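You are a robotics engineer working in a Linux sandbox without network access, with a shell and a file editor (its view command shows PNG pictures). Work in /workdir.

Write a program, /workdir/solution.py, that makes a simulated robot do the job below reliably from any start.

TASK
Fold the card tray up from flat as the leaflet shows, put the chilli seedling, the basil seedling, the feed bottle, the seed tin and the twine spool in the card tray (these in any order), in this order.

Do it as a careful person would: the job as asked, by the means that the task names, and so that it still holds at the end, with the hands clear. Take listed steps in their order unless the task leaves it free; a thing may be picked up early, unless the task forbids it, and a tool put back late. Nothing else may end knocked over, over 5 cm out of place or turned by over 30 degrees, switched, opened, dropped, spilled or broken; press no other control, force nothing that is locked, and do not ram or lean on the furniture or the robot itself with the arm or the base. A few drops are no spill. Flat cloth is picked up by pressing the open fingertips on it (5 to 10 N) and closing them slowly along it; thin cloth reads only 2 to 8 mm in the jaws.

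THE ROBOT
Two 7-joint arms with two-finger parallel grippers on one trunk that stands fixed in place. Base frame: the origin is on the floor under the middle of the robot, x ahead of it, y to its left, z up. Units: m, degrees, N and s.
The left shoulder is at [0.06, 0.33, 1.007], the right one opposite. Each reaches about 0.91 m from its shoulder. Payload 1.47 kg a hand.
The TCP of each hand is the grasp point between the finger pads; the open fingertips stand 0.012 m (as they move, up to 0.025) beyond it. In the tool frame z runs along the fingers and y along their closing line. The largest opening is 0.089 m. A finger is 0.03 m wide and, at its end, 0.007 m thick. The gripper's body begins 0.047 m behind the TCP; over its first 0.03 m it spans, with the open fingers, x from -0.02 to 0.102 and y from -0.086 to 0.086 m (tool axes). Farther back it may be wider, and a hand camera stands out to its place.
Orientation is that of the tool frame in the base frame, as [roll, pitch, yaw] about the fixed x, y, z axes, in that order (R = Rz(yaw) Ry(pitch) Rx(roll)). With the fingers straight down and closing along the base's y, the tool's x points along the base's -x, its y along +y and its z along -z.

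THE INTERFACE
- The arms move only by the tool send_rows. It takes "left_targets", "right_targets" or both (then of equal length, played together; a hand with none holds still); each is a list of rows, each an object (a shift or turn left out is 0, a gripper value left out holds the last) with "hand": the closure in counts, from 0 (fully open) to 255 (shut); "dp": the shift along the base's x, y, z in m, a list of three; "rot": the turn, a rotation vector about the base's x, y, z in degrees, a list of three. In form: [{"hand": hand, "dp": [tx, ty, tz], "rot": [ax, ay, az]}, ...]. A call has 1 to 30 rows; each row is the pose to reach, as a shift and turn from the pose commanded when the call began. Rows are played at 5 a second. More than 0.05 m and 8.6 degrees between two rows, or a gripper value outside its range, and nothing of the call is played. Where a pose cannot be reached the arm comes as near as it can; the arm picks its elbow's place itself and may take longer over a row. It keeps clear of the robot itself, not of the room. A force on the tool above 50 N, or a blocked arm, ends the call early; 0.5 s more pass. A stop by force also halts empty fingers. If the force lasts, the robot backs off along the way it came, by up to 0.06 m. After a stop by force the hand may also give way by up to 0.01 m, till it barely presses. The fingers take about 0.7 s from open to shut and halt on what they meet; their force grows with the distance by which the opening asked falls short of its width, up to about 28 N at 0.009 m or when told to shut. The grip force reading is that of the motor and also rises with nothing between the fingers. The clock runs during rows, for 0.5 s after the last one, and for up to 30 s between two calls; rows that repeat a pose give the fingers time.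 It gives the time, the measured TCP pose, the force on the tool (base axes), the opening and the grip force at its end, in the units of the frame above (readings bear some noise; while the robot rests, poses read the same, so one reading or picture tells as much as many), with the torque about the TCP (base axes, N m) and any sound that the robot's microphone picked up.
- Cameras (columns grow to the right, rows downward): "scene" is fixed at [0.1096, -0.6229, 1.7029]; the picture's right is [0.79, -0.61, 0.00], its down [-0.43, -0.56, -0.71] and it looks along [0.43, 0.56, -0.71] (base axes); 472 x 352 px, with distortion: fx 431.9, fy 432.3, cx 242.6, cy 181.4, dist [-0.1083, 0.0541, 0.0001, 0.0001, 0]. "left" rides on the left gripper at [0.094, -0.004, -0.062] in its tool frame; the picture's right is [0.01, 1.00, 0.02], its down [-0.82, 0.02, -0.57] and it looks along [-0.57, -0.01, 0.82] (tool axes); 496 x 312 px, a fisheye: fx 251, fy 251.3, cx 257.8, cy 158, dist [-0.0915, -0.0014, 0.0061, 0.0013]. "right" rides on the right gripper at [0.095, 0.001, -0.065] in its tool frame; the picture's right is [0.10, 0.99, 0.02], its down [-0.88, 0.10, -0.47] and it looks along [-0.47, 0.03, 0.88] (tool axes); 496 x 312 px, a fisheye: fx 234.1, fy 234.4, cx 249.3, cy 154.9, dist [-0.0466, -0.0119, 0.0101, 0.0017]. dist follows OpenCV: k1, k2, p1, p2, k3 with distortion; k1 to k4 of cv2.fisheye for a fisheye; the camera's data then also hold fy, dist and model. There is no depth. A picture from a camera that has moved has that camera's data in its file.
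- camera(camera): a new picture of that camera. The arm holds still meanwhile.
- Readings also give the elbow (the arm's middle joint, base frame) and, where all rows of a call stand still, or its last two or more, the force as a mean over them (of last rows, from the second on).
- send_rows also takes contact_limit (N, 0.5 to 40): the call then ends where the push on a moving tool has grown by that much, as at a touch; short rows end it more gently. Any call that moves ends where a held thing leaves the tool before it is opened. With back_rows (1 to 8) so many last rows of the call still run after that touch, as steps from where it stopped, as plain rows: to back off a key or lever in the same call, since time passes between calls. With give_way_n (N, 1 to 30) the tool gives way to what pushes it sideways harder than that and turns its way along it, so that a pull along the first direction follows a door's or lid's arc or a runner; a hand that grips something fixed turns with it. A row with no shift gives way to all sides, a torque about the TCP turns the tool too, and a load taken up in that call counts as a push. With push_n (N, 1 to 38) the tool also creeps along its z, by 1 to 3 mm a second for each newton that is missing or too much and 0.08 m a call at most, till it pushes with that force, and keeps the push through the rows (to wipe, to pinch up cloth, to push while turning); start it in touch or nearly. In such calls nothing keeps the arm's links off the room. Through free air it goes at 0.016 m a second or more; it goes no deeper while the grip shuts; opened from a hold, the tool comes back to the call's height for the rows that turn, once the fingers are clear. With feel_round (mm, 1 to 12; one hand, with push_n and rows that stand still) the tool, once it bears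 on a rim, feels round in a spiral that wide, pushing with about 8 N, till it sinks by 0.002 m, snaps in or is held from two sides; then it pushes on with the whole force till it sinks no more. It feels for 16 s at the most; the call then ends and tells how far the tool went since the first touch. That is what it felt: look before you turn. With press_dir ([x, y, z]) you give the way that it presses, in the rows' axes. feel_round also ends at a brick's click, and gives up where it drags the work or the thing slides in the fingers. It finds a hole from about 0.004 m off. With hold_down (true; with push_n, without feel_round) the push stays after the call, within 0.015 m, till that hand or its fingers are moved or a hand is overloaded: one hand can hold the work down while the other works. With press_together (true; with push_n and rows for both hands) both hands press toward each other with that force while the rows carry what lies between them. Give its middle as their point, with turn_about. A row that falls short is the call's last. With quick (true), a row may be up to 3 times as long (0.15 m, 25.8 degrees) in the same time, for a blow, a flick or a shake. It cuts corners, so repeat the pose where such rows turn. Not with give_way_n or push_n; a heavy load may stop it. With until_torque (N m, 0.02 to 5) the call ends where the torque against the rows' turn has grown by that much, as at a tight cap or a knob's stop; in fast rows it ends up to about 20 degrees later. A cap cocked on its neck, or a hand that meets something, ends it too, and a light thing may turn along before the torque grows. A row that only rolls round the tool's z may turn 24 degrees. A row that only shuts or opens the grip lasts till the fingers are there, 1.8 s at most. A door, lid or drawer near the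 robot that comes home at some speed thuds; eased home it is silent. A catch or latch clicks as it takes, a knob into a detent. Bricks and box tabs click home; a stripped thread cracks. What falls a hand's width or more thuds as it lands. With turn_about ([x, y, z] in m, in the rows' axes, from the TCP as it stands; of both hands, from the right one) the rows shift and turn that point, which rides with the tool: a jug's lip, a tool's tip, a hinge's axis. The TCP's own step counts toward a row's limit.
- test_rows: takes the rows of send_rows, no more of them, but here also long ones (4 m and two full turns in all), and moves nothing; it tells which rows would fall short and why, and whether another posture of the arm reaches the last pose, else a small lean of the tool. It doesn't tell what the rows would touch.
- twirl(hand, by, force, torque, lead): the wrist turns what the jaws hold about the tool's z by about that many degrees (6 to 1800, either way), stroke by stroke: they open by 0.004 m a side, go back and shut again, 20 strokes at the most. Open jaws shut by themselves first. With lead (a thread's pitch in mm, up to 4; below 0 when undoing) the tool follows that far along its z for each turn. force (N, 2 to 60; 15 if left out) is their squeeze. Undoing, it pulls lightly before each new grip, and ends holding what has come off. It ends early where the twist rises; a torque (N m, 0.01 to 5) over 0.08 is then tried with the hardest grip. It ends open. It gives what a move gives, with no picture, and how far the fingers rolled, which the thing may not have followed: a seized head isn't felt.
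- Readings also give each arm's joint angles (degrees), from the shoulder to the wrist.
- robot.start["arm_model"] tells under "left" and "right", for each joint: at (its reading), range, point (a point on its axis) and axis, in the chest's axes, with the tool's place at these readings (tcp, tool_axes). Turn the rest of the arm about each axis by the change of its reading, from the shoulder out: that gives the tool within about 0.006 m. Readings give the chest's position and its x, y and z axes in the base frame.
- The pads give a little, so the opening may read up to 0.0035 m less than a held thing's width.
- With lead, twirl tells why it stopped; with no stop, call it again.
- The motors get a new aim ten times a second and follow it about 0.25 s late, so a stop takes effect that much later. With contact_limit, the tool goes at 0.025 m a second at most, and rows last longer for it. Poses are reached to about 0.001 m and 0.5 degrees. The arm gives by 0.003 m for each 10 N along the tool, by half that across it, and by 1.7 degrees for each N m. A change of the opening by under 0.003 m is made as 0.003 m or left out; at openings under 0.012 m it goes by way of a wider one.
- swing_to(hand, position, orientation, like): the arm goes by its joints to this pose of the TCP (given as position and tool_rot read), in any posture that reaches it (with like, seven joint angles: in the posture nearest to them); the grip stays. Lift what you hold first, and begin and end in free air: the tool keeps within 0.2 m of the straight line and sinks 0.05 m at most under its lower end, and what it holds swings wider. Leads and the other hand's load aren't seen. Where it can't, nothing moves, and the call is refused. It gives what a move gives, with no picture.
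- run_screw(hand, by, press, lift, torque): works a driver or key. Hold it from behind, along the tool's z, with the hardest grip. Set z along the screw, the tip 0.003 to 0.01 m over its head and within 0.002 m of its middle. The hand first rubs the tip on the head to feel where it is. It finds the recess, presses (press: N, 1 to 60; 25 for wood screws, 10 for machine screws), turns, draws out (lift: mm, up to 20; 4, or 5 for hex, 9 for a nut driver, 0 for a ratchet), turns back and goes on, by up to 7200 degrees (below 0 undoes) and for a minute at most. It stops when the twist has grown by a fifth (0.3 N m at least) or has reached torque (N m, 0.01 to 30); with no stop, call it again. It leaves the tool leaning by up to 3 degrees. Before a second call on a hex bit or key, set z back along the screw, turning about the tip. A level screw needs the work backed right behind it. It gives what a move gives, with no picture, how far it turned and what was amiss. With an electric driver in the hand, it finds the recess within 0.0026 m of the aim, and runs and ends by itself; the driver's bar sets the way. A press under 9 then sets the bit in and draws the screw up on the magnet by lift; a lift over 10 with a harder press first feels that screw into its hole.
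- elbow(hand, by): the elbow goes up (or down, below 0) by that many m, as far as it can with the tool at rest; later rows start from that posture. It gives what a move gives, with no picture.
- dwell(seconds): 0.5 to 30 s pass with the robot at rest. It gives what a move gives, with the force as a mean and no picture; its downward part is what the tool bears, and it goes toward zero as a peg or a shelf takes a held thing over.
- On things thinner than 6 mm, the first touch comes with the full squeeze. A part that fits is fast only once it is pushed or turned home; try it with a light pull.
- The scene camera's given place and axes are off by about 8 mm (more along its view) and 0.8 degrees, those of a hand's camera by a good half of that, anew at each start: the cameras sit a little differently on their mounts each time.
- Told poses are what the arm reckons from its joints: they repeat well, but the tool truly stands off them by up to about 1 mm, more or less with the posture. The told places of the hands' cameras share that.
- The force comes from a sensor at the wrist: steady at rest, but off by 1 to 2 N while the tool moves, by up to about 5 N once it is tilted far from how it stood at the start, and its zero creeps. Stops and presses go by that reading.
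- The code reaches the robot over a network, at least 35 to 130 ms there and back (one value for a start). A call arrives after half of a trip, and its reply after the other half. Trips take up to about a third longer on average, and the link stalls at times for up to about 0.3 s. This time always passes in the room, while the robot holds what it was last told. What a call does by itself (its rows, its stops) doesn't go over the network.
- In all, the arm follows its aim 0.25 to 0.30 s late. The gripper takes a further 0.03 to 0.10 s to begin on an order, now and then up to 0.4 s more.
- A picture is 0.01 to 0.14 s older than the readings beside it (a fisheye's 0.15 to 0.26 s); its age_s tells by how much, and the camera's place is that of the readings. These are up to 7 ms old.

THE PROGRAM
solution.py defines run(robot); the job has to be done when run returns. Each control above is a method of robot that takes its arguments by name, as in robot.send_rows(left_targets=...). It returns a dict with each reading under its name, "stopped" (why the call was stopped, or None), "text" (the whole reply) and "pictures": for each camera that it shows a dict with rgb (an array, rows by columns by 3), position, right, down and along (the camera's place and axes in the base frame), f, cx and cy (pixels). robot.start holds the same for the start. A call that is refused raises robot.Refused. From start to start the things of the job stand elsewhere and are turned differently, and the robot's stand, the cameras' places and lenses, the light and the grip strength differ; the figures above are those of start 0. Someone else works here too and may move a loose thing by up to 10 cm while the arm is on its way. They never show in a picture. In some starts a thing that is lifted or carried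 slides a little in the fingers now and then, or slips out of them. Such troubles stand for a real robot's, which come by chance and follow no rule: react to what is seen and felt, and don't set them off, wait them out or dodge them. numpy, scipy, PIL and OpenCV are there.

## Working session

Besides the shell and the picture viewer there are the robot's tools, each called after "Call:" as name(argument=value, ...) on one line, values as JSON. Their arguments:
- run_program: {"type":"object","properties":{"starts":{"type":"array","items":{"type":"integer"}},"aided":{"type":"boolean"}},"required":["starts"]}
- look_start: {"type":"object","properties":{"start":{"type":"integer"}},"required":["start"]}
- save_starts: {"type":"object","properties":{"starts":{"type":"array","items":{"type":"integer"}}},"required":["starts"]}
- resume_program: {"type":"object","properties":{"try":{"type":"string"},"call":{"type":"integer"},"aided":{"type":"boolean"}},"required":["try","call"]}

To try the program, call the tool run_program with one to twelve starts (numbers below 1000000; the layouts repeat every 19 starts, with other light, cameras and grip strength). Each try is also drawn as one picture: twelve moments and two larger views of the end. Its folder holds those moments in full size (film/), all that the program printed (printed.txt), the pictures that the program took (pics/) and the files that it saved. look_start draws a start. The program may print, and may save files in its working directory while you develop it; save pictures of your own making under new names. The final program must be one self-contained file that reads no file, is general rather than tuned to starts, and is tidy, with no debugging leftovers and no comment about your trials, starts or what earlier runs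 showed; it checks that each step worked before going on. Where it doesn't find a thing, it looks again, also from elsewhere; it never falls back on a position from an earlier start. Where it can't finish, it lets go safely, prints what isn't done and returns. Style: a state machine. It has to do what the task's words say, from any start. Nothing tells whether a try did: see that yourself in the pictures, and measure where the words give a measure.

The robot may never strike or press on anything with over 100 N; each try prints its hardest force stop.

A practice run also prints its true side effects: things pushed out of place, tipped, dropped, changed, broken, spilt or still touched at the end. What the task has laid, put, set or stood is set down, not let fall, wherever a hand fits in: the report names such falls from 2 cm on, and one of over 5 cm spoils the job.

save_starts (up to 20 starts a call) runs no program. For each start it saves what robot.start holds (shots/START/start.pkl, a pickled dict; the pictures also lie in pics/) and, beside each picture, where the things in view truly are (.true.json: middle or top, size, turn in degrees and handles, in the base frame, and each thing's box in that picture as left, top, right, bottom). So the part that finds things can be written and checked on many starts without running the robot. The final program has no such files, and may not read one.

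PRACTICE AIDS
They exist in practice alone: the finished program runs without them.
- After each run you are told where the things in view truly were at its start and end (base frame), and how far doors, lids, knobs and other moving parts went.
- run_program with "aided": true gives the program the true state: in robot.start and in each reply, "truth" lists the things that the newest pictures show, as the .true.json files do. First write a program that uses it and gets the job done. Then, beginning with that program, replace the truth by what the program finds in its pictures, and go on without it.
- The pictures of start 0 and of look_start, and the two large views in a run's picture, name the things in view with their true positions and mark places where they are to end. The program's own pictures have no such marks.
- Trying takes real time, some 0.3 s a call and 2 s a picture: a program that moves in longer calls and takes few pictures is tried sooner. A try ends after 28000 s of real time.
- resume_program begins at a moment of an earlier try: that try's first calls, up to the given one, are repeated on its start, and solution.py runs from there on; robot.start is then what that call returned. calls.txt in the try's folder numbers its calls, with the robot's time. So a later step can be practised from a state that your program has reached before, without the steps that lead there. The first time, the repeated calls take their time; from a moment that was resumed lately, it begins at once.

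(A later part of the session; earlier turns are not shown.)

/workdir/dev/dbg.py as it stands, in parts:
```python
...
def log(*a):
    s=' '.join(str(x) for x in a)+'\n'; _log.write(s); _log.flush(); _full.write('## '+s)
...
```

Call:
run_program(starts=[19000,38001,57002,76005,95006,114007,133008,152010,171011,190012], aided=true)

```text
start 19000: the program ran to its end; ended at 1374 s after 722 calls; force stops 1, the hardest at 50 N; side effects: order basil broken; order seed was dropped, not set down; seed tin was let fall 10 cm into its place; picture: runs/057_start19000/film.png
truly, at the start (base frame, m): card tray middle [0.674, 0.213, 0.742], turned -115.0 degrees; chilli seedling middle [0.533, -0.104, 0.788], turned -71.0 degrees; card tray inside top [0.677, 0.211, 0.743], turned -115.0 degrees; basil seedling middle [0.546, -0.194, 0.788], turned -173.0 degrees; feed bottle middle [0.67, -0.108, 0.787], turned 93.0 degrees; seed tin middle [0.594, -0.126, 0.768], turned -28.0 degrees; twine spool middle [0.62, -0.2, 0.774], turned 152.0 degrees; card tray right front ear middle [0.532, 0.122, 0.742], turned to 0.0 degrees (shut 90.0, open 0.0); card tray front wall middle [0.59, 0.251, 0.742], turned to 0.0 degrees (shut 90.0, open 0.0); card tray right outer wall middle [0.614, 0.082, 0.742], turned to 0.0 degrees (shut 90.0, open 0.0); card tray right wall top middle [0.601, 0.054, 0.742], turned to 0.0 degrees (shut 90.0, open 0.0); card tray right inner wall middle [0.588, 0.026, 0.742], turned to 0.0 degrees (shut 90.0, open 0.0); card tray left front ear middle [0.65, 0.379, 0.742], turned to 0.0 degrees (shut 90.0, open 0.0); card tray right back ear middle [0.697, 0.046, 0.742], turned to 0.0 degrees (shut 90.0, open 0.0); card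 tray back wall middle [0.758, 0.174, 0.742], turned to 0.0 degrees (shut 90.0, open 0.0); card tray left outer wall middle [0.734, 0.343, 0.742], turned to 0.0 degrees (shut 90.0, open 0.0)
truly, at the end (base frame, m): card tray middle [0.558, 0.119, 0.742], turned -107.0 degrees; chilli seedling middle [0.544, 0.183, 0.783], turned -128.0 degrees; card tray inside top [0.562, 0.118, 0.743], turned -107.0 degrees; basil seedling middle [0.604, 0.163, 0.783], turned -125.0 degrees; feed bottle middle [0.559, 0.122, 0.782], turned 151.0 degrees; seed tin middle [0.528, 0.079, 0.764], turned -30.0 degrees; twine spool middle [0.573, 0.056, 0.769], turned 146.0 degrees; parts board middle [0.589, -0.152, 0.744], turned -93.0 degrees; card tray right wall top middle [0.525, 0.01, 0.797], turned to 86.9 degrees (shut 90.0, open 0.0); card tray right outer wall middle [0.524, 0.007, 0.77], turned to 89.5 degrees (shut 90.0, open 0.0); card tray right inner wall middle [0.527, 0.014, 0.77], turned to 92.3 degrees (shut 90.0, open 0.0); card tray left wall top middle [0.591, 0.227, 0.797], turned to 89.1 degrees (shut 90.0, open 0.0); card tray left outer wall middle [0.592, 0.23, 0.77], turned to 89.5 degrees (shut 90.0, open 0.0); card tray left inner wall middle [0.59, 0.223, 0.77], turned to 90.1 degrees (shut 90.0, open 0.0); seed cloth middle [0.708, -0.395, 0.765], its own corners [[0.617, -0.352, 0.754], [0.682, -0.398, 0.741], [0.794, -0.435, 0.741], [0.711, -0.354, 0.779]], 14% lying open; card tray front wall middle [0.496, 0.138, 0.77], turned to 89.4 degrees (shut 90.0, open 0.0)
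truly, parts that move: card tray right front ear turns from 90 (shut) to 0 (open) degrees: 0 at the start, -70.3 to 169.6 on the way, 89.6 at the end; card tray front wall turns from 90 (shut) to 0 (open) degrees: 0 at the start, 0 to 158.5 on the way, 89.4 at the end; card tray right outer wall turns from 90 (shut) to 0 (open) degrees: 0 at the start, 0 to 90.5 on the way, 89.5 at the end; card tray right wall top turns from 90 (shut) to 0 (open) degrees: 0 at the start, 0 to 99.3 on the way, 86.9 at the end; card tray right inner wall turns from 90 (shut) to 0 (open) degrees: 0 at the start, -2.9 to 109.3 on the way, 92.3 at the end; card tray left front ear turns from 90 (shut) to 0 (open) degrees: 0 at the start, -70.3 to 172 on the way, 89.6 at the end; card tray right back ear turns from 90 (shut) to 0 (open) degrees: 0 at the start, -69.3 to 170.5 on the way, 89.6 at the end; card tray back wall turns from 90 (shut) to 0 (open) degrees: 0 at the start, 0 to 158.3 on the way, 89.4 at the end

start 38001: the program ran to its end; ended at 1253 s after 648 calls; force stops 0; side effects: none; picture: runs/057_start38001/film.png
truly, at the start (base frame, m): card tray middle [0.554, 0.18, 0.74], turned -68.0 degrees; chilli seedling middle [0.469, -0.092, 0.785], turned 103.0 degrees; card tray inside top [0.558, 0.182, 0.741], turned -68.0 degrees; basil seedling middle [0.483, -0.175, 0.785], turned 5.0 degrees; feed bottle middle [0.627, -0.139, 0.787], turned -99.0 degrees; seed tin middle [0.551, -0.114, 0.767], turned 89.0 degrees; twine spool middle [0.555, -0.198, 0.772], turned -76.0 degrees; parts board middle [0.527, -0.145, 0.743], turned -106.0 degrees; card tray right front ear middle [0.514, 0.018, 0.74], turned to 0.0 degrees (shut 90.0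, open 0.0); card tray front wall middle [0.463, 0.144, 0.74], turned to 0.0 degrees (shut 90.0, open 0.0); card tray left front ear middle [0.414, 0.272, 0.74], turned to 0.0 degrees (shut 90.0, open 0.0); card tray right inner wall middle [0.624, 0.001, 0.74], turned to 0.0 degrees (shut 90.0, open 0.0); card tray left outer wall middle [0.505, 0.305, 0.74], turned to 0.0 degrees (shut 90.0, open 0.0); card tray right wall top middle [0.614, 0.028, 0.74], turned to 0.0 degrees (shut 90.0, open 0.0); card tray left wall top middle [0.494, 0.332, 0.74], turned to 0.0 degrees (shut 90.0, open 0.0); card tray right outer wall middle [0.603, 0.055, 0.74], turned to 0.0 degrees (shut 90.0, open 0.0)
truly, at the end (base frame, m): card tray middle [0.507, 0.097, 0.74], turned -101.0 degrees; chilli seedling middle [0.555, 0.137, 0.779], turned 12.0 degrees; card tray inside top [0.512, 0.097, 0.741], turned -101.0 degrees; basil seedling middle [0.478, 0.153, 0.779], turned -6.0 degrees; feed bottle middle [0.508, 0.101, 0.781], turned -20.0 degrees; seed tin middle [0.536, 0.044, 0.761], turned 68.0 degrees; twine spool middle [0.461, 0.058, 0.766], turned -67.0 degrees; parts board middle [0.527, -0.145, 0.743], turned -106.0 degrees; card tray right wall top middle [0.487, -0.006, 0.792], turned to 87.6 degrees (shut 90.0, open 0.0); card tray right outer wall middle [0.487, -0.009, 0.766], turned to 89.4 degrees (shut 90.0, open 0.0); card tray right inner wall middle [0.488, -0.002, 0.766], turned to 91.6 degrees (shut 90.0, open 0.0); card tray left wall top middle [0.527, 0.201, 0.792], turned to 86.8 degrees (shut 90.0, open 0.0); card tray left outer wall middle [0.528, 0.204, 0.766], turned to 89.4 degrees (shut 90.0, open 0.0); card tray left inner wall middle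 [0.527, 0.197, 0.767], turned to 92.4 degrees (shut 90.0, open 0.0); seed cloth middle [0.673, -0.396, 0.763], its own corners [[0.581, -0.354, 0.752], [0.646, -0.398, 0.739], [0.759, -0.434, 0.739], [0.675, -0.355, 0.777]], 14% lying open; card tray left back ear middle [0.567, 0.193, 0.765], turned to 89.6 degrees (shut 90.0, open 0.0)
truly, parts that move: card tray right front ear turns from 90 (shut) to 0 (open) degrees: 0 at the start, -73.6 to 170.8 on the way, 89.6 at the end; card tray front wall turns from 90 (shut) to 0 (open) degrees: 0 at the start, 0 to 159.3 on the way, 89.4 at the end; card tray left front ear turns from 90 (shut) to 0 (open) degrees: 0 at the start, -73.6 to 172 on the way, 89.6 at the end; card tray right inner wall turns from 90 (shut) to 0 (open) degrees: 0 at the start, -3.6 to 109.8 on the way, 91.6 at the end; card tray left outer wall turns from 90 (shut) to 0 (open) degrees: 0 at the start, 0 to 90.2 on the way, 89.4 at the end; card tray right wall top turns from 90 (shut) to 0 (open) degrees: 0 at the start, 0 to 99.8 on the way, 87.6 at the end; card tray left wall top turns from 90 (shut) to 0 (open) degrees: 0 at the start, -0.1 to 99.1 on the way, 86.8 at the end; card tray right outer wall turns from 90 (shut) to 0 (open) degrees: 0 at the start, 0 to 90.5 on the way, 89.4 at the end

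start 57002: the program ran to its end; ended at 1291 s after 664 calls; force stops 0; side effects: none; picture: runs/057_start57002/film.png
truly, at the start (base frame, m): card tray middle [0.44, 0.212, 0.735], turned -54.0 degrees; chilli seedling middle [0.353, -0.123, 0.778], turned -8.0 degrees; card tray inside top [0.444, 0.214, 0.736], turned -54.0 degrees; basil seedling middle [0.399, -0.187, 0.778], turned -19.0 degrees; feed bottle middle [0.503, -0.123, 0.777], turned 19.0 degrees; seed tin middle [0.438, -0.13, 0.761], turned -41.0 degrees; twine spool middle [0.485, -0.197, 0.765], turned -76.0 degrees; card tray front wall middle [0.363, 0.156, 0.735], turned to 0.0 degrees (shut 90.0, open 0.0); card tray back wall middle [0.518, 0.268, 0.735], turned to 0.0 degrees (shut 90.0, open 0.0); parts board middle [0.432, -0.153, 0.737], turned -93.0 degrees; card tray left outer wall middle [0.36, 0.323, 0.735], turned to 0.0 degrees (shut 90.0, open 0.0); card tray left front ear middle [0.285, 0.266, 0.735], turned to 0.0 degrees (shut 90.0, open 0.0); card tray right outer wall middle [0.521, 0.1, 0.735], turned to 0.0 degrees (shut 90.0, open 0.0); card tray left wall top middle [0.341, 0.349, 0.735], turned to 0.0 degrees (shut 90.0, open 0.0); card tray right front ear middle [0.443, 0.047, 0.735], turned to 0.0 degrees (shut 90.0, open 0.0); card tray left back ear middle [0.438, 0.376, 0.735], turned to 0.0 degrees (shut 90.0, open 0.0)
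truly, at the end (base frame, m): card tray middle [0.429, 0.073, 0.735], turned -89.0 degrees; chilli seedling middle [0.46, 0.122, 0.773], turned -9.0 degrees; card tray inside top [0.433, 0.073, 0.736], turned -89.0 degrees; basil seedling middle [0.393, 0.123, 0.773], turned -19.0 degrees; feed bottle middle [0.429, 0.076, 0.771], turned 110.0 degrees; seed tin middle [0.394, 0.025, 0.756], turned -90.0 degrees; twine spool middle [0.463, 0.026, 0.76], turned -95.0 degrees; parts board middle [0.432, -0.153, 0.737], turned -93.0 degrees; card tray right wall top middle [0.43, -0.032, 0.792], turned to 89.1 degrees (shut 90.0, open 0.0); card tray right outer wall middle [0.43, -0.035, 0.764], turned to 89.5 degrees (shut 90.0, open 0.0); card tray right inner wall middle [0.43, -0.028, 0.764], turned to 90.2 degrees (shut 90.0, open 0.0); seed cloth middle [0.627, -0.365, 0.758], its own corners [[0.529, -0.341, 0.747], [0.602, -0.373, 0.734], [0.719, -0.387, 0.734], [0.622, -0.324, 0.771]], 14% lying open; card tray left wall top middle [0.428, 0.178, 0.792], turned to 88.5 degrees (shut 90.0, open 0.0); card tray left outer wall middle [0.428, 0.182, 0.764], turned to 89.5 degrees (shut 90.0, open 0.0); card tray front wall middle [0.362, 0.073, 0.764], turned to 89.4 degrees (shut 90.0, open 0.0); card tray back wall middle [0.496, 0.074, 0.764], turned to 89.4 degrees (shut 90.0, open 0.0)
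truly, parts that move: card tray front wall turns from 90 (shut) to 0 (open) degrees: 0 at the start, 0 to 160.6 on the way, 89.4 at the end; card tray back wall turns from 90 (shut) to 0 (open) degrees: 0 at the start, 0 to 159.8 on the way, 89.4 at the end; card tray left outer wall turns from 90 (shut) to 0 (open) degrees: 0 at the start, 0 to 89.9 on the way, 89.5 at the end; card tray left front ear turns from 90 (shut) to 0 (open) degrees: 0 at the start, -77.2 to 172 on the way, 89.6 at the end; card tray right outer wall turns from 90 (shut) to 0 (open) degrees: 0 at the start, 0 to 90.2 on the way, 89.5 at the end; card tray left wall top turns from 90 (shut) to 0 (open) degrees: 0 at the start, -0.1 to 98.7 on the way, 88.5 at the end; card tray right front ear turns from 90 (shut) to 0 (open) degrees: 0 at the start, -77.2 to 172 on the way, 89.6 at the end; card tray left back ear turns from 90 (shut) to 0 (open) degrees: 0 at the start, -74.5 to 172 on the way, 89.6 at the end

start 76005: the program ran to its end; ended at 1242 s after 620 calls; force stops 0; side effects: none; picture: runs/057_start76005/film.png
truly, at the start (base frame, m): card tray middle [0.66, 0.167, 0.737], turned -101.0 degrees; chilli seedling middle [0.426, -0.117, 0.784], turned 152.0 degrees; card tray inside top [0.664, 0.166, 0.739], turned -101.0 degrees; basil seedling middle [0.448, -0.182, 0.784], turned -86.0 degrees; feed bottle middle [0.591, -0.119, 0.784], turned 26.0 degrees; seed tin middle [0.519, -0.107, 0.764], turned 78.0 degrees; twine spool middle [0.553, -0.185, 0.769], turned -135.0 degrees; parts board middle [0.501, -0.144, 0.74], turned -94.0 degrees; card tray front wall middle [0.567, 0.184, 0.737], turned to 0.0 degrees (shut 90.0, open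 0.0); card tray right front ear middle [0.543, 0.045, 0.737], turned to 0.0 degrees (shut 90.0, open 0.0); card tray left front ear middle [0.595, 0.323, 0.737], turned to 0.0 degrees (shut 90.0, open 0.0); card tray right inner wall middle [0.623, -0.032, 0.737], turned to 0.0 degrees (shut 90.0, open 0.0); card tray right wall top middle [0.629, -0.003, 0.737], turned to 0.0 degrees (shut 90.0, open 0.0); card tray right outer wall middle [0.634, 0.027, 0.737], turned to 0.0 degrees (shut 90.0, open 0.0); card tray left outer wall middle [0.686, 0.306, 0.737], turned to 0.0 degrees (shut 90.0, open 0.0); card tray left wall top middle [0.692, 0.336, 0.737], turned to 0.0 degrees (shut 90.0, open 0.0)
truly, at the end (base frame, m): card tray middle [0.488, 0.107, 0.737], turned -102.0 degrees; chilli seedling middle [0.526, 0.153, 0.779], turned 174.0 degrees; card tray inside top [0.492, 0.106, 0.739], turned -102.0 degrees; basil seedling middle [0.465, 0.168, 0.779], turned -98.0 degrees; feed bottle middle [0.488, 0.109, 0.779], turned 104.0 degrees; seed tin middle [0.51, 0.047, 0.759], turned 66.0 degrees; twine spool middle [0.443, 0.06, 0.764], turned 157.0 degrees; parts board middle [0.501, -0.144, 0.74], turned -94.0 degrees; card tray right wall top middle [0.465, -0.002, 0.791], turned to 86.8 degrees (shut 90.0, open 0.0); card tray right outer wall middle [0.464, -0.005, 0.764], turned to 89.5 degrees (shut 90.0, open 0.0); card tray right inner wall middle [0.466, 0.002, 0.765], turned to 92.4 degrees (shut 90.0, open 0.0); card tray left wall top middle [0.512, 0.217, 0.791], turned to 88.8 degrees (shut 90.0, open 0.0); card tray left outer wall middle [0.512, 0.22, 0.764], turned to 89.5 degrees (shut 90.0, open 0.0); card tray left inner wall middle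 [0.511, 0.213, 0.765], turned to 90.5 degrees (shut 90.0, open 0.0); seed cloth middle [0.641, -0.407, 0.76], its own corners [[0.55, -0.364, 0.75], [0.615, -0.409, 0.737], [0.726, -0.447, 0.737], [0.644, -0.366, 0.774]], 14% lying open; card tray back wall middle [0.554, 0.093, 0.764], turned to 89.4 degrees (shut 90.0, open 0.0)
truly, parts that move: card tray front wall turns from 90 (shut) to 0 (open) degrees: 0 at the start, 0 to 159.5 on the way, 89.4 at the end; card tray right front ear turns from 90 (shut) to 0 (open) degrees: 0 at the start, -73.7 to 172 on the way, 89.6 at the end; card tray left front ear turns from 90 (shut) to 0 (open) degrees: 0 at the start, -73.7 to 172 on the way, 89.6 at the end; card tray right inner wall turns from 90 (shut) to 0 (open) degrees: 0 at the start, -2.6 to 100 on the way, 92.4 at the end; card tray right wall top turns from 90 (shut) to 0 (open) degrees: 0 at the start, 0 to 97.6 on the way, 86.8 at the end; card tray right outer wall turns from 90 (shut) to 0 (open) degrees: 0 at the start, 0 to 90.1 on the way, 89.5 at the end; card tray left outer wall turns from 90 (shut) to 0 (open) degrees: 0 at the start, 0 to 90.2 on the way, 89.5 at the end; card tray left wall top turns from 90 (shut) to 0 (open) degrees: 0 at the start, 0 to 99.1 on the way, 88.8 at the end

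start 95006: the program ran to its end; ended at 1299 s after 669 calls; force stops 0; side effects: none; picture: runs/057_start95006/film.png
truly, at the start (base frame, m): card tray middle [0.51, 0.192, 0.739], turned -52.0 degrees; chilli seedling middle [0.461, -0.132, 0.783], turned -114.0 degrees; card tray inside top [0.513, 0.194, 0.741], turned -52.0 degrees; basil seedling middle [0.499, -0.217, 0.783], turned -3.0 degrees; feed bottle middle [0.634, -0.125, 0.786], turned 82.0 degrees; seed tin middle [0.552, -0.135, 0.766], turned -23.0 degrees; twine spool middle [0.603, -0.198, 0.769], turned -117.0 degrees; card tray front wall middle [0.434, 0.133, 0.739], turned to 0.0 degrees (shut 90.0, open 0.0); card tray left front ear middle [0.347, 0.247, 0.739], turned to 0.0 degrees (shut 90.0, open 0.0); card tray left outer wall middle [0.421, 0.306, 0.739], turned to 0.0 degrees (shut 90.0, open 0.0); card tray left wall top middle [0.401, 0.331, 0.739], turned to 0.0 degrees (shut 90.0, open 0.0); card tray right front ear middle [0.524, 0.02, 0.739], turned to 0.0 degrees (shut 90.0, open 0.0); card tray back wall middle [0.586, 0.251, 0.739], turned to 0.0 degrees (shut 90.0, open 0.0); card tray right outer wall middle [0.599, 0.077, 0.739], turned to 0.0 degrees (shut 90.0, open 0.0); card tray left inner wall middle [0.383, 0.355, 0.739], turned to 0.0 degrees (shut 90.0, open 0.0); card tray left back ear middle [0.496, 0.364, 0.739], turned to 0.0 degrees (shut 90.0, open 0.0)
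truly, at the end (base frame, m): card tray middle [0.429, 0.068, 0.739], turned -76.0 degrees; chilli seedling middle [0.378, 0.114, 0.779], turned -100.0 degrees; card tray inside top [0.433, 0.069, 0.741], turned -76.0 degrees; basil seedling middle [0.448, 0.133, 0.779], turned 27.0 degrees; feed bottle middle [0.43, 0.07, 0.781], turned -174.0 degrees; seed tin middle [0.476, 0.022, 0.761], turned -44.0 degrees; twine spool middle [0.408, 0.004, 0.765], turned -13.0 degrees; card tray right wall top middle [0.457, -0.043, 0.795], turned to 87.8 degrees (shut 90.0, open 0.0); parts board middle [0.543, -0.175, 0.742], turned -86.0 degrees; card tray right outer wall middle [0.458, -0.046, 0.767], turned to 89.5 degrees (shut 90.0, open 0.0); card tray right inner wall middle [0.456, -0.039, 0.768], turned to 91.4 degrees (shut 90.0, open 0.0); card tray front wall middle [0.362, 0.051, 0.767], turned to 89.4 degrees (shut 90.0, open 0.0); card tray left wall top middle [0.4, 0.179, 0.795], turned to 89.8 degrees (shut 90.0, open 0.0); card tray left outer wall middle [0.399, 0.182, 0.767], turned to 89.5 degrees (shut 90.0, open 0.0); card tray left inner wall middle [0.401, 0.175, 0.768], turned to 89.4 degrees (shut 90.0, open 0.0); card tray back wall middle [0.495, 0.085, 0.767], turned to 89.4 degrees (shut 90.0, open 0.0)
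truly, parts that move: card tray front wall turns from 90 (shut) to 0 (open) degrees: 0 at the start, 0 to 160 on the way, 89.4 at the end; card tray left front ear turns from 90 (shut) to 0 (open) degrees: 0 at the start, -75 to 172 on the way, 89.6 at the end; card tray left outer wall turns from 90 (shut) to 0 (open) degrees: 0 at the start, 0 to 90.5 on the way, 89.5 at the end; card tray left wall top turns from 90 (shut) to 0 (open) degrees: 0 at the start, -0.1 to 99.3 on the way, 89.8 at the end; card tray right front ear turns from 90 (shut) to 0 (open) degrees: 0 at the start, -75 to 172 on the way, 89.6 at the end; card tray back wall turns from 90 (shut) to 0 (open) degrees: 0 at the start, 0 to 159.6 on the way, 89.4 at the end; card tray right outer wall turns from 90 (shut) to 0 (open) degrees: 0 at the start, 0 to 90.5 on the way, 89.5 at the end; card tray left inner wall turns from 90 (shut) to 0 (open) degrees: 0 at the start, -3.2 to 108.2 on the way, 89.4 at the end

start 114007: the program ran to its end; ended at 1255 s after 651 calls; force stops 1, the hardest at 50 N; side effects: none; picture: runs/057_start114007/film.png
truly, at the start (base frame, m): card tray middle [0.442, 0.23, 0.747], turned -88.0 degrees; chilli seedling middle [0.377, -0.113, 0.79], turned 167.0 degrees; card tray inside top [0.446, 0.23, 0.749], turned -88.0 degrees; basil seedling middle [0.391, -0.175, 0.79], turned 105.0 degrees; feed bottle middle [0.537, -0.118, 0.793], turned -117.0 degrees; seed tin middle [0.449, -0.099, 0.775], turned 19.0 degrees; twine spool middle [0.484, -0.169, 0.777], turned 66.0 degrees; parts board middle [0.448, -0.139, 0.75], turned -94.0 degrees; card tray front wall middle [0.347, 0.227, 0.747], turned to 0.0 degrees (shut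 90.0, open 0.0); card tray right inner wall middle [0.448, 0.024, 0.747], turned to 0.0 degrees (shut 90.0, open 0.0); card tray right wall top middle [0.447, 0.055, 0.747], turned to 0.0 degrees (shut 90.0, open 0.0); card tray back wall middle [0.537, 0.232, 0.747], turned to 0.0 degrees (shut 90.0, open 0.0); card tray left outer wall middle [0.438, 0.373, 0.747], turned to 0.0 degrees (shut 90.0, open 0.0); card tray right outer wall middle [0.446, 0.086, 0.747], turned to 0.0 degrees (shut 90.0, open 0.0); card tray left front ear middle [0.344, 0.369, 0.747], turned to 0.0 degrees (shut 90.0, open 0.0); card tray right front ear middle [0.352, 0.085, 0.747], turned to 0.0 degrees (shut 90.0, open 0.0)
truly, at the end (base frame, m): card tray middle [0.428, 0.107, 0.747], turned -89.0 degrees; chilli seedling middle [0.458, 0.163, 0.785], turned -152.0 degrees; card tray inside top [0.432, 0.107, 0.749], turned -89.0 degrees; basil seedling middle [0.393, 0.163, 0.785], turned 105.0 degrees; feed bottle middle [0.427, 0.111, 0.788], turned -26.0 degrees; seed tin middle [0.462, 0.053, 0.77], turned 1.0 degrees; twine spool middle [0.395, 0.052, 0.771], turned 67.0 degrees; parts board middle [0.448, -0.139, 0.75], turned -94.0 degrees; card tray right wall top middle [0.432, -0.051, 0.787], turned to 54.1 degrees (shut 90.0, open 0.0); card tray right inner wall middle [0.431, -0.026, 0.801], turned to 63.4 degrees (shut 90.0, open 0.0); card tray right outer wall middle [0.431, -0.031, 0.766], turned to 40.3 degrees (shut 90.0, open 0.0); card tray right front ear middle [0.393, -0.007, 0.775], turned to 88.5 degrees (shut 90.0, open 0.0); card tray right back ear middle [0.469, -0.005, 0.775], turned to 88.8 degrees (shut 90.0, open 0.0); card tray left wall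 top middle [0.426, 0.219, 0.803], turned to 89.7 degrees (shut 90.0, open 0.0); card tray left outer wall middle [0.426, 0.222, 0.775], turned to 89.5 degrees (shut 90.0, open 0.0); seed cloth middle [0.64, -0.35, 0.77], its own corners [[0.541, -0.329, 0.76], [0.615, -0.358, 0.747], [0.732, -0.369, 0.747], [0.633, -0.309, 0.784]], 14% lying open
truly, parts that move: card tray front wall turns from 90 (shut) to 0 (open) degrees: 0 at the start, 0 to 160.5 on the way, 88 at the end; card tray right inner wall turns from 90 (shut) to 0 (open) degrees: 0 at the start, -3 to 107.6 on the way, 63.4 at the end; card tray right wall top turns from 90 (shut) to 0 (open) degrees: 0 at the start, 0 to 98.3 on the way, 54.1 at the end; card tray back wall turns from 90 (shut) to 0 (open) degrees: 0 at the start, 0 to 158.9 on the way, 88 at the end; card tray left outer wall turns from 90 (shut) to 0 (open) degrees: 0 at the start, 0 to 90.1 on the way, 89.5 at the end; card tray right outer wall turns from 90 (shut) to 0 (open) degrees: 0 at the start, 0 to 90.2 on the way, 40.3 at the end; card tray left front ear turns from 90 (shut) to 0 (open) degrees: 0 at the start, -76.8 to 172 on the way, 89.6 at the end; card tray right front ear turns from 90 (shut) to 0 (open) degrees: 0 at the start, -76.8 to 171.6 on the way, 88.5 at the end

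start 133008: the program ran to its end; ended at 1354 s after 694 calls; force stops 2, the hardest at 50 N; side effects: none; picture: runs/057_start133008/film.png
truly, at the start (base frame, m): card tray middle [0.506, 0.206, 0.735], turned -90.0 degrees; chilli seedling middle [0.479, -0.139, 0.779], turned 141.0 degrees; card tray inside top [0.51, 0.206, 0.737], turned -90.0 degrees; basil seedling middle [0.511, -0.21, 0.779], turned 135.0 degrees; feed bottle middle [0.617, -0.102, 0.781], turned -22.0 degrees; seed tin middle [0.547, -0.115, 0.762], turned 144.0 degrees; twine spool middle [0.586, -0.198, 0.765], turned -144.0 degrees; parts board middle [0.548, -0.161, 0.738], turned -81.0 degrees; card tray front wall middle [0.405, 0.205, 0.735], turned to 0.0 degrees (shut 90.0, open 0.0); card tray left front ear middle [0.406, 0.34, 0.735], turned to 0.0 degrees (shut 90.0, open 0.0); card tray right inner wall middle [0.507, 0.01, 0.735], turned to 0.0 degrees (shut 90.0, open 0.0); card tray left outer wall middle [0.505, 0.34, 0.735], turned to 0.0 degrees (shut 90.0, open 0.0); card tray right wall top middle [0.507, 0.041, 0.735], turned to 0.0 degrees (shut 90.0, open 0.0); card tray right front ear middle [0.407, 0.071, 0.735], turned to 0.0 degrees (shut 90.0, open 0.0); card tray left wall top middle [0.505, 0.371, 0.735], turned to 0.0 degrees (shut 90.0, open 0.0); card tray right outer wall middle [0.507, 0.072, 0.735], turned to 0.0 degrees (shut 90.0, open 0.0)
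truly, at the end (base frame, m): card tray middle [0.437, 0.067, 0.735], turned -83.0 degrees; chilli seedling middle [0.473, 0.118, 0.774], turned 58.0 degrees; card tray inside top [0.442, 0.067, 0.737], turned -83.0 degrees; basil seedling middle [0.39, 0.108, 0.774], turned 142.0 degrees; feed bottle middle [0.437, 0.07, 0.776], turned 75.0 degrees; seed tin middle [0.483, 0.025, 0.756], turned 121.0 degrees; twine spool middle [0.402, 0.015, 0.759], turned -147.0 degrees; card tray right wall top middle [0.45, -0.035, 0.791], turned to 87.5 degrees (shut 90.0, open 0.0); parts board middle [0.548, -0.161, 0.738], turned -81.0 degrees; card tray right outer wall middle [0.45, -0.038, 0.763], turned to 89.5 degrees (shut 90.0, open 0.0); card tray right inner wall middle [0.449, -0.031, 0.764], turned to 91.7 degrees (shut 90.0, open 0.0); card tray front wall middle [0.365, 0.058, 0.763], turned to 89.4 degrees (shut 90.0, open 0.0); card tray left wall top middle [0.425, 0.169, 0.791], turned to 89.0 degrees (shut 90.0, open 0.0); card tray left outer wall middle [0.425, 0.172, 0.763], turned to 89.5 degrees (shut 90.0, open 0.0); card tray back wall middle [0.51, 0.076, 0.763], turned to 89.4 degrees (shut 90.0, open 0.0); card tray left inner wall middle [0.426, 0.165, 0.764], turned to 90.3 degrees (shut 90.0, open 0.0)
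truly, parts that move: card tray front wall turns from 90 (shut) to 0 (open) degrees: 0 at the start, 0 to 160.5 on the way, 89.4 at the end; card tray left front ear turns from 90 (shut) to 0 (open) degrees: 0 at the start, -76.8 to 172 on the way, 89.6 at the end; card tray right inner wall turns from 90 (shut) to 0 (open) degrees: 0 at the start, -5.9 to 103.2 on the way, 91.7 at the end; card tray left outer wall turns from 90 (shut) to 0 (open) degrees: 0 at the start, 0 to 90.5 on the way, 89.5 at the end; card tray right wall top turns from 90 (shut) to 0 (open) degrees: 0 at the start, 0 to 99.6 on the way, 87.5 at the end; card tray right front ear turns from 90 (shut) to 0 (open) degrees: 0 at the start, -76.8 to 171.8 on the way, 89.6 at the end; card tray left wall top turns from 90 (shut) to 0 (open) degrees: 0 at the start, -0.1 to 98.7 on the way, 89 at the end; card tray right outer wall turns from 90 (shut) to 0 (open) degrees: 0 at the start, 0 to 90.5 on the way, 89.5 at the end

start 152010: the program ran to its end; ended at 1191 s after 631 calls; force stops 0; side effects: none; picture: runs/057_start152010/film.png
truly, at the start (base frame, m): card tray middle [0.405, 0.165, 0.741], turned -84.0 degrees; chilli seedling middle [0.342, -0.158, 0.783], turned -104.0 degrees; card tray inside top [0.409, 0.165, 0.743], turned -84.0 degrees; basil seedling middle [0.407, -0.219, 0.783], turned -70.0 degrees; feed bottle middle [0.479, -0.102, 0.785], turned 145.0 degrees; seed tin middle [0.433, -0.132, 0.769], turned -50.0 degrees; twine spool middle [0.489, -0.196, 0.773], turned -172.0 degrees; parts board middle [0.425, -0.165, 0.744], turned -76.0 degrees; card tray right inner wall middle [0.428, -0.042, 0.741], turned to 0.0 degrees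 (shut 90.0, open 0.0); seed cloth middle [0.624, -0.38, 0.764], its own corners [[0.525, -0.357, 0.754], [0.599, -0.387, 0.741], [0.716, -0.4, 0.741], [0.618, -0.339, 0.778]], 14% lying open; card tray front wall middle [0.308, 0.154, 0.741], turned to 0.0 degrees (shut 90.0, open 0.0); card tray right wall top middle [0.425, -0.012, 0.741], turned to 0.0 degrees (shut 90.0, open 0.0); card tray right outer wall middle [0.421, 0.018, 0.741], turned to 0.0 degrees (shut 90.0, open 0.0); card tray right front ear middle [0.326, 0.008, 0.741], turned to 0.0 degrees (shut 90.0, open 0.0); card tray back wall middle [0.501, 0.176, 0.741], turned to 0.0 degrees (shut 90.0, open 0.0); card tray left outer wall middle [0.388, 0.311, 0.741], turned to 0.0 degrees (shut 90.0, open 0.0)
truly, at the end (base frame, m): card tray middle [0.431, 0.095, 0.741], turned -90.0 degrees; chilli seedling middle [0.469, 0.154, 0.778], turned -104.0 degrees; card tray inside top [0.436, 0.095, 0.743], turned -90.0 degrees; basil seedling middle [0.393, 0.156, 0.778], turned -70.0 degrees; feed bottle middle [0.432, 0.098, 0.78], turned -125.0 degrees; seed tin middle [0.469, 0.035, 0.764], turned -90.0 degrees; twine spool middle [0.395, 0.036, 0.768], turned 158.0 degrees; parts board middle [0.425, -0.165, 0.744], turned -76.0 degrees; card tray right wall top middle [0.431, -0.022, 0.796], turned to 89.3 degrees (shut 90.0, open 0.0); card tray right outer wall middle [0.431, -0.025, 0.769], turned to 89.5 degrees (shut 90.0, open 0.0); card tray right inner wall middle [0.431, -0.018, 0.769], turned to 90.0 degrees (shut 90.0, open 0.0); card tray left wall top middle [0.432, 0.211, 0.796], turned to 89.8 degrees (shut 90.0, open 0.0); seed cloth middle [0.624, -0.38, 0.764], its own corners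 [[0.525, -0.357, 0.754], [0.599, -0.387, 0.741], [0.716, -0.4, 0.741], [0.618, -0.339, 0.778]], 14% lying open; card tray left outer wall middle [0.432, 0.214, 0.769], turned to 89.5 degrees (shut 90.0, open 0.0); card tray left inner wall middle [0.432, 0.207, 0.769], turned to 89.5 degrees (shut 90.0, open 0.0); card tray front wall middle [0.361, 0.095, 0.769], turned to 89.4 degrees (shut 90.0, open 0.0)
truly, parts that move: card tray right inner wall turns from 90 (shut) to 0 (open) degrees: 0 at the start, -4.5 to 109.6 on the way, 90 at the end; card tray front wall turns from 90 (shut) to 0 (open) degrees: 0 at the start, 0 to 159.8 on the way, 89.4 at the end; card tray right wall top turns from 90 (shut) to 0 (open) degrees: 0 at the start, 0 to 99 on the way, 89.3 at the end; card tray right outer wall turns from 90 (shut) to 0 (open) degrees: 0 at the start, 0 to 90.5 on the way, 89.5 at the end; card tray right front ear turns from 90 (shut) to 0 (open) degrees: 0 at the start, -75 to 172 on the way, 89.6 at the end; card tray back wall turns from 90 (shut) to 0 (open) degrees: 0 at the start, 0 to 159.2 on the way, 89.4 at the end; card tray left outer wall turns from 90 (shut) to 0 (open) degrees: 0 at the start, 0 to 89.9 on the way, 89.5 at the end; card tray left back ear turns from 90 (shut) to 0 (open) degrees: 0 at the start, -72.9 to 172 on the way, 89.6 at the end

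start 171011: the program ran to its end; ended at 1233 s after 640 calls; force stops 0; side effects: none; picture: runs/057_start171011/film.png
truly, at the start (base frame, m): card tray middle [0.545, 0.212, 0.737], turned -113.0 degrees; chilli seedling middle [0.473, -0.094, 0.779], turned -141.0 degrees; card tray inside top [0.548, 0.211, 0.738], turned -113.0 degrees; basil seedling middle [0.51, -0.156, 0.779], turned -69.0 degrees; feed bottle middle [0.621, -0.106, 0.784], turned 149.0 degrees; seed tin middle [0.547, -0.108, 0.763], turned -37.0 degrees; twine spool middle [0.6, -0.172, 0.768], turned 69.0 degrees; parts board middle [0.547, -0.13, 0.74], turned -91.0 degrees; card tray right front ear middle [0.405, 0.113, 0.737], turned to 0.0 degrees (shut 90.0, open 0.0); card tray front wall middle [0.46, 0.248, 0.737], turned to 0.0 degrees (shut 90.0, open 0.0); card tray right outer wall middle [0.488, 0.077, 0.737], turned to 0.0 degrees (shut 90.0, open 0.0); seed cloth middle [0.686, -0.38, 0.76], its own corners [[0.592, -0.344, 0.749], [0.66, -0.385, 0.736], [0.774, -0.414, 0.736], [0.686, -0.339, 0.774]], 14% lying open; card tray right inner wall middle [0.465, 0.022, 0.737], turned to 0.0 degrees (shut 90.0, open 0.0); card tray right wall top middle [0.476, 0.049, 0.737], turned to 0.0 degrees (shut 90.0, open 0.0); card tray right back ear middle [0.572, 0.043, 0.737], turned to 0.0 degrees (shut 90.0, open 0.0); card tray back wall middle [0.63, 0.177, 0.737], turned to 0.0 degrees (shut 90.0, open 0.0)
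truly, at the end (base frame, m): card tray middle [0.499, 0.112, 0.737], turned -102.0 degrees; chilli seedling middle [0.479, 0.178, 0.774], turned -154.0 degrees; card tray inside top [0.503, 0.111, 0.738], turned -102.0 degrees; basil seedling middle [0.543, 0.163, 0.774], turned -136.0 degrees; feed bottle middle [0.499, 0.116, 0.779], turned -133.0 degrees; seed tin middle [0.454, 0.063, 0.758], turned -48.0 degrees; twine spool middle [0.518, 0.048, 0.762], turned 52.0 degrees; parts board middle [0.547, -0.13, 0.74], turned -91.0 degrees; card tray right wall top middle [0.474, -0.002, 0.79], turned to 88.3 degrees (shut 90.0, open 0.0); card tray right outer wall middle [0.473, -0.005, 0.764], turned to 89.5 degrees (shut 90.0, open 0.0); card tray right inner wall middle [0.475, 0.002, 0.764], turned to 90.9 degrees (shut 90.0, open 0.0); card tray left wall top middle [0.524, 0.226, 0.79], turned to 89.4 degrees (shut 90.0, open 0.0); card tray left outer wall middle [0.524, 0.229, 0.764], turned to 89.5 degrees (shut 90.0, open 0.0); card tray left inner wall middle [0.523, 0.222, 0.764], turned to 89.9 degrees (shut 90.0, open 0.0); seed cloth middle [0.686, -0.38, 0.76], its own corners [[0.592, -0.344, 0.749], [0.66, -0.385, 0.736], [0.774, -0.414, 0.736], [0.686, -0.339, 0.774]], 14% lying open; card tray front wall middle [0.435, 0.126, 0.764], turned to 89.4 degrees (shut 90.0, open 0.0)
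truly, parts that move: card tray right front ear turns from 90 (shut) to 0 (open) degrees: 0 at the start, -73.9 to 172 on the way, 89.6 at the end; card tray front wall turns from 90 (shut) to 0 (open) degrees: 0 at the start, 0 to 159.4 on the way, 89.4 at the end; card tray right outer wall turns from 90 (shut) to 0 (open) degrees: 0 at the start, 0 to 90.6 on the way, 89.5 at the end; card tray right inner wall turns from 90 (shut) to 0 (open) degrees: 0 at the start, -3.2 to 109.2 on the way, 90.9 at the end; card tray right wall top turns from 90 (shut) to 0 (open) degrees: 0 at the start, 0 to 99.5 on the way, 88.3 at the end; card tray right back ear turns from 90 (shut) to 0 (open) degrees: 0 at the start, -72.7 to 169.9 on the way, 89.6 at the end; card tray back wall turns from 90 (shut) to 0 (open) degrees: 0 at the start, 0 to 159.1 on the way, 89.4 at the end; card tray left front ear turns from 90 (shut) to 0 (open) degrees: 0 at the start, -73.9 to 172 on the way, 89.6 at the end

start 190012: the program ran to its end; ended at 1201 s after 627 calls; force stops 0; side effects: none; picture: runs/057_start190012/film.png
truly, at the start (base frame, m): card tray middle [0.4, 0.183, 0.737], turned -86.0 degrees; chilli seedling middle [0.399, -0.122, 0.781], turned -23.0 degrees; card tray inside top [0.404, 0.183, 0.738], turned -86.0 degrees; basil seedling middle [0.451, -0.193, 0.781], turned -72.0 degrees; feed bottle middle [0.555, -0.071, 0.784], turned 19.0 degrees; seed tin middle [0.484, -0.112, 0.763], turned 102.0 degrees; twine spool middle [0.531, -0.174, 0.767], turned 93.0 degrees; card tray left back ear middle [0.481, 0.332, 0.737], turned to 0.0 degrees (shut 90.0, open 0.0); card tray back wall middle [0.491, 0.189, 0.737],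 turned to 0.0 degrees (shut 90.0, open 0.0); card tray left outer wall middle [0.391, 0.329, 0.737], turned to 0.0 degrees (shut 90.0, open 0.0); card tray left wall top middle [0.389, 0.359, 0.737], turned to 0.0 degrees (shut 90.0, open 0.0); card tray left inner wall middle [0.387, 0.389, 0.737], turned to 0.0 degrees (shut 90.0, open 0.0); card tray left front ear middle [0.301, 0.321, 0.737], turned to 0.0 degrees (shut 90.0, open 0.0); card tray front wall middle [0.309, 0.177, 0.737], turned to 0.0 degrees (shut 90.0, open 0.0); parts board middle [0.487, -0.138, 0.74], turned -77.0 degrees; card tray right back ear middle [0.499, 0.045, 0.737], turned to 0.0 degrees (shut 90.0, open 0.0)
truly, at the end (base frame, m): card tray middle [0.434, 0.114, 0.737], turned -87.0 degrees; chilli seedling middle [0.461, 0.173, 0.776], turned -20.0 degrees; card tray inside top [0.438, 0.114, 0.738], turned -87.0 degrees; basil seedling middle [0.399, 0.171, 0.776], turned -71.0 degrees; feed bottle middle [0.433, 0.118, 0.778], turned 111.0 degrees; seed tin middle [0.469, 0.058, 0.758], turned 75.0 degrees; twine spool middle [0.404, 0.054, 0.761], turned 85.0 degrees; parts board middle [0.487, -0.138, 0.74], turned -77.0 degrees; card tray right wall top middle [0.439, -0.002, 0.791], turned to 88.3 degrees (shut 90.0, open 0.0); card tray right outer wall middle [0.439, -0.005, 0.764], turned to 89.5 degrees (shut 90.0, open 0.0); card tray right inner wall middle [0.439, 0.002, 0.765], turned to 90.9 degrees (shut 90.0, open 0.0); card tray left wall top middle [0.429, 0.229, 0.791], turned to 90.6 degrees (shut 90.0, open 0.0); card tray left outer wall middle [0.428, 0.233, 0.764], turned to 89.5 degrees (shut 90.0, open 0.0); card tray left inner wall middle [0.429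, 0.226, 0.764], turned to 88.6 degrees (shut 90.0, open 0.0); seed cloth middle [0.702, -0.318, 0.76], its own corners [[0.602, -0.309, 0.749], [0.679, -0.33, 0.736], [0.796, -0.326, 0.736], [0.691, -0.279, 0.774]], 14% lying open; card tray front wall middle [0.369, 0.111, 0.764], turned to 89.4 degrees (shut 90.0, open 0.0)
truly, parts that move: card tray left back ear turns from 90 (shut) to 0 (open) degrees: 0 at the start, -70.6 to 172 on the way, 89.6 at the end; card tray back wall turns from 90 (shut) to 0 (open) degrees: 0 at the start, 0 to 158.5 on the way, 89.4 at the end; card tray left outer wall turns from 90 (shut) to 0 (open) degrees: 0 at the start, 0 to 90.2 on the way, 89.5 at the end; card tray left wall top turns from 90 (shut) to 0 (open) degrees: 0 at the start, 0 to 99 on the way, 90.6 at the end; card tray left inner wall turns from 90 (shut) to 0 (open) degrees: 0 at the start, -6.6 to 101.1 on the way, 88.6 at the end; card tray left front ear turns from 90 (shut) to 0 (open) degrees: 0 at the start, -76.5 to 172 on the way, 89.6 at the end; card tray front wall turns from 90 (shut) to 0 (open) degrees: 0 at the start, 0 to 160.4 on the way, 89.4 at the end; card tray right back ear turns from 90 (shut) to 0 (open) degrees: 0 at the start, -70.6 to 168.3 on the way, 89.6 at the end
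```

```bash
cd /workdir; cat > dev/odd <<'E'
#!/bin/bash
# odd PREFIX : what was unusual in each run
for r in /workdir/runs/$1*; do echo "== $(basename $r) $(grep -E '^\[' $r/log.txt | sed -E 's/^[^ ]* [^ ]* ([a-z_]*\([^ ]*\)).*/\1/' | grep -vE '^(hold|slide)' | sort | uniq -c | awk '$1>1{printf "%s x%d ",$2,$1}')"; grep -vE "^\[|heard: click|left the tool|^The tray is folded" $r/log.txt | cut -c1-150 | uniq -c | head -${2:-6}; done
E
chmod +x dev/odd; dev/odd 057
```

```text
== 057_start114007 find_tray() x2 lift_flap(1,) x2 lock_end(-1,) x3 put(0,) x2 
      1   [232] right ['stopped in row 9 (left hand): the force on the tool passed its limit at 50 N (the readings are from after the stop); the commanded pos
      1 While rolling an inner wall in: the right arm's move was stopped by a hard push
      1 While putting a thing in the tray: the tray is no longer where it was
== 057_start133008 find_tray() x2 lift_flap(-1,) x2 lift_flap(1,) x2 roll_end(1,) x2 
      1   [340] left ['stopped in row 8 (right hand): the force on the tool passed its limit at 50 N (the readings are from after the stop); the commanded pos
      1 While rolling an inner wall in: the left arm's move was stopped by a hard push
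      1   [376] left ['stopped in row 1 (right hand): the force on the tool passed its limit at 50 N (the readings are from after the stop); the commanded pos
      1 While rolling an inner wall in: the left arm's move was stopped by a hard push
== 057_start152010 lift_flap(1,) x2 
== 057_start171011 lift_flap(1,) x2 lift_wall(1,) x2 
== 057_start19000 find_things(0,) x2 find_things(2,) x2 find_tray() x2 pick(0,) x2 pick(2,) x2 put(2,) x2 
      1   [322] left ['stopped in row 9 (right hand): the force on the tool passed its limit at 50 N (the readings are from after the stop); the commanded pos
      1 While rolling an inner wall in: the left arm's move was stopped by a hard push
      1 While picking a thing up: the twine spool is not in the jaws
      1 While putting a thing in the tray: the seed tin is not in the jaws
== 057_start190012 lift_flap(1,) x3 
== 057_start38001 lift_flap(1,) x2 swivel() x2 
== 057_start57002 lift_flap(-1,) x2 lift_flap(1,) x2 swivel() x2 
== 057_start76005 find_things(1,) x2 pick(1,) x2 
      1 While picking a thing up: the twine spool is no longer where it was
== 057_start95006 find_things(3,) x2 lift_flap(1,) x2 pick(3,) x2 swivel() x2 
      1 While picking a thing up: the seedling is no longer where it was
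```

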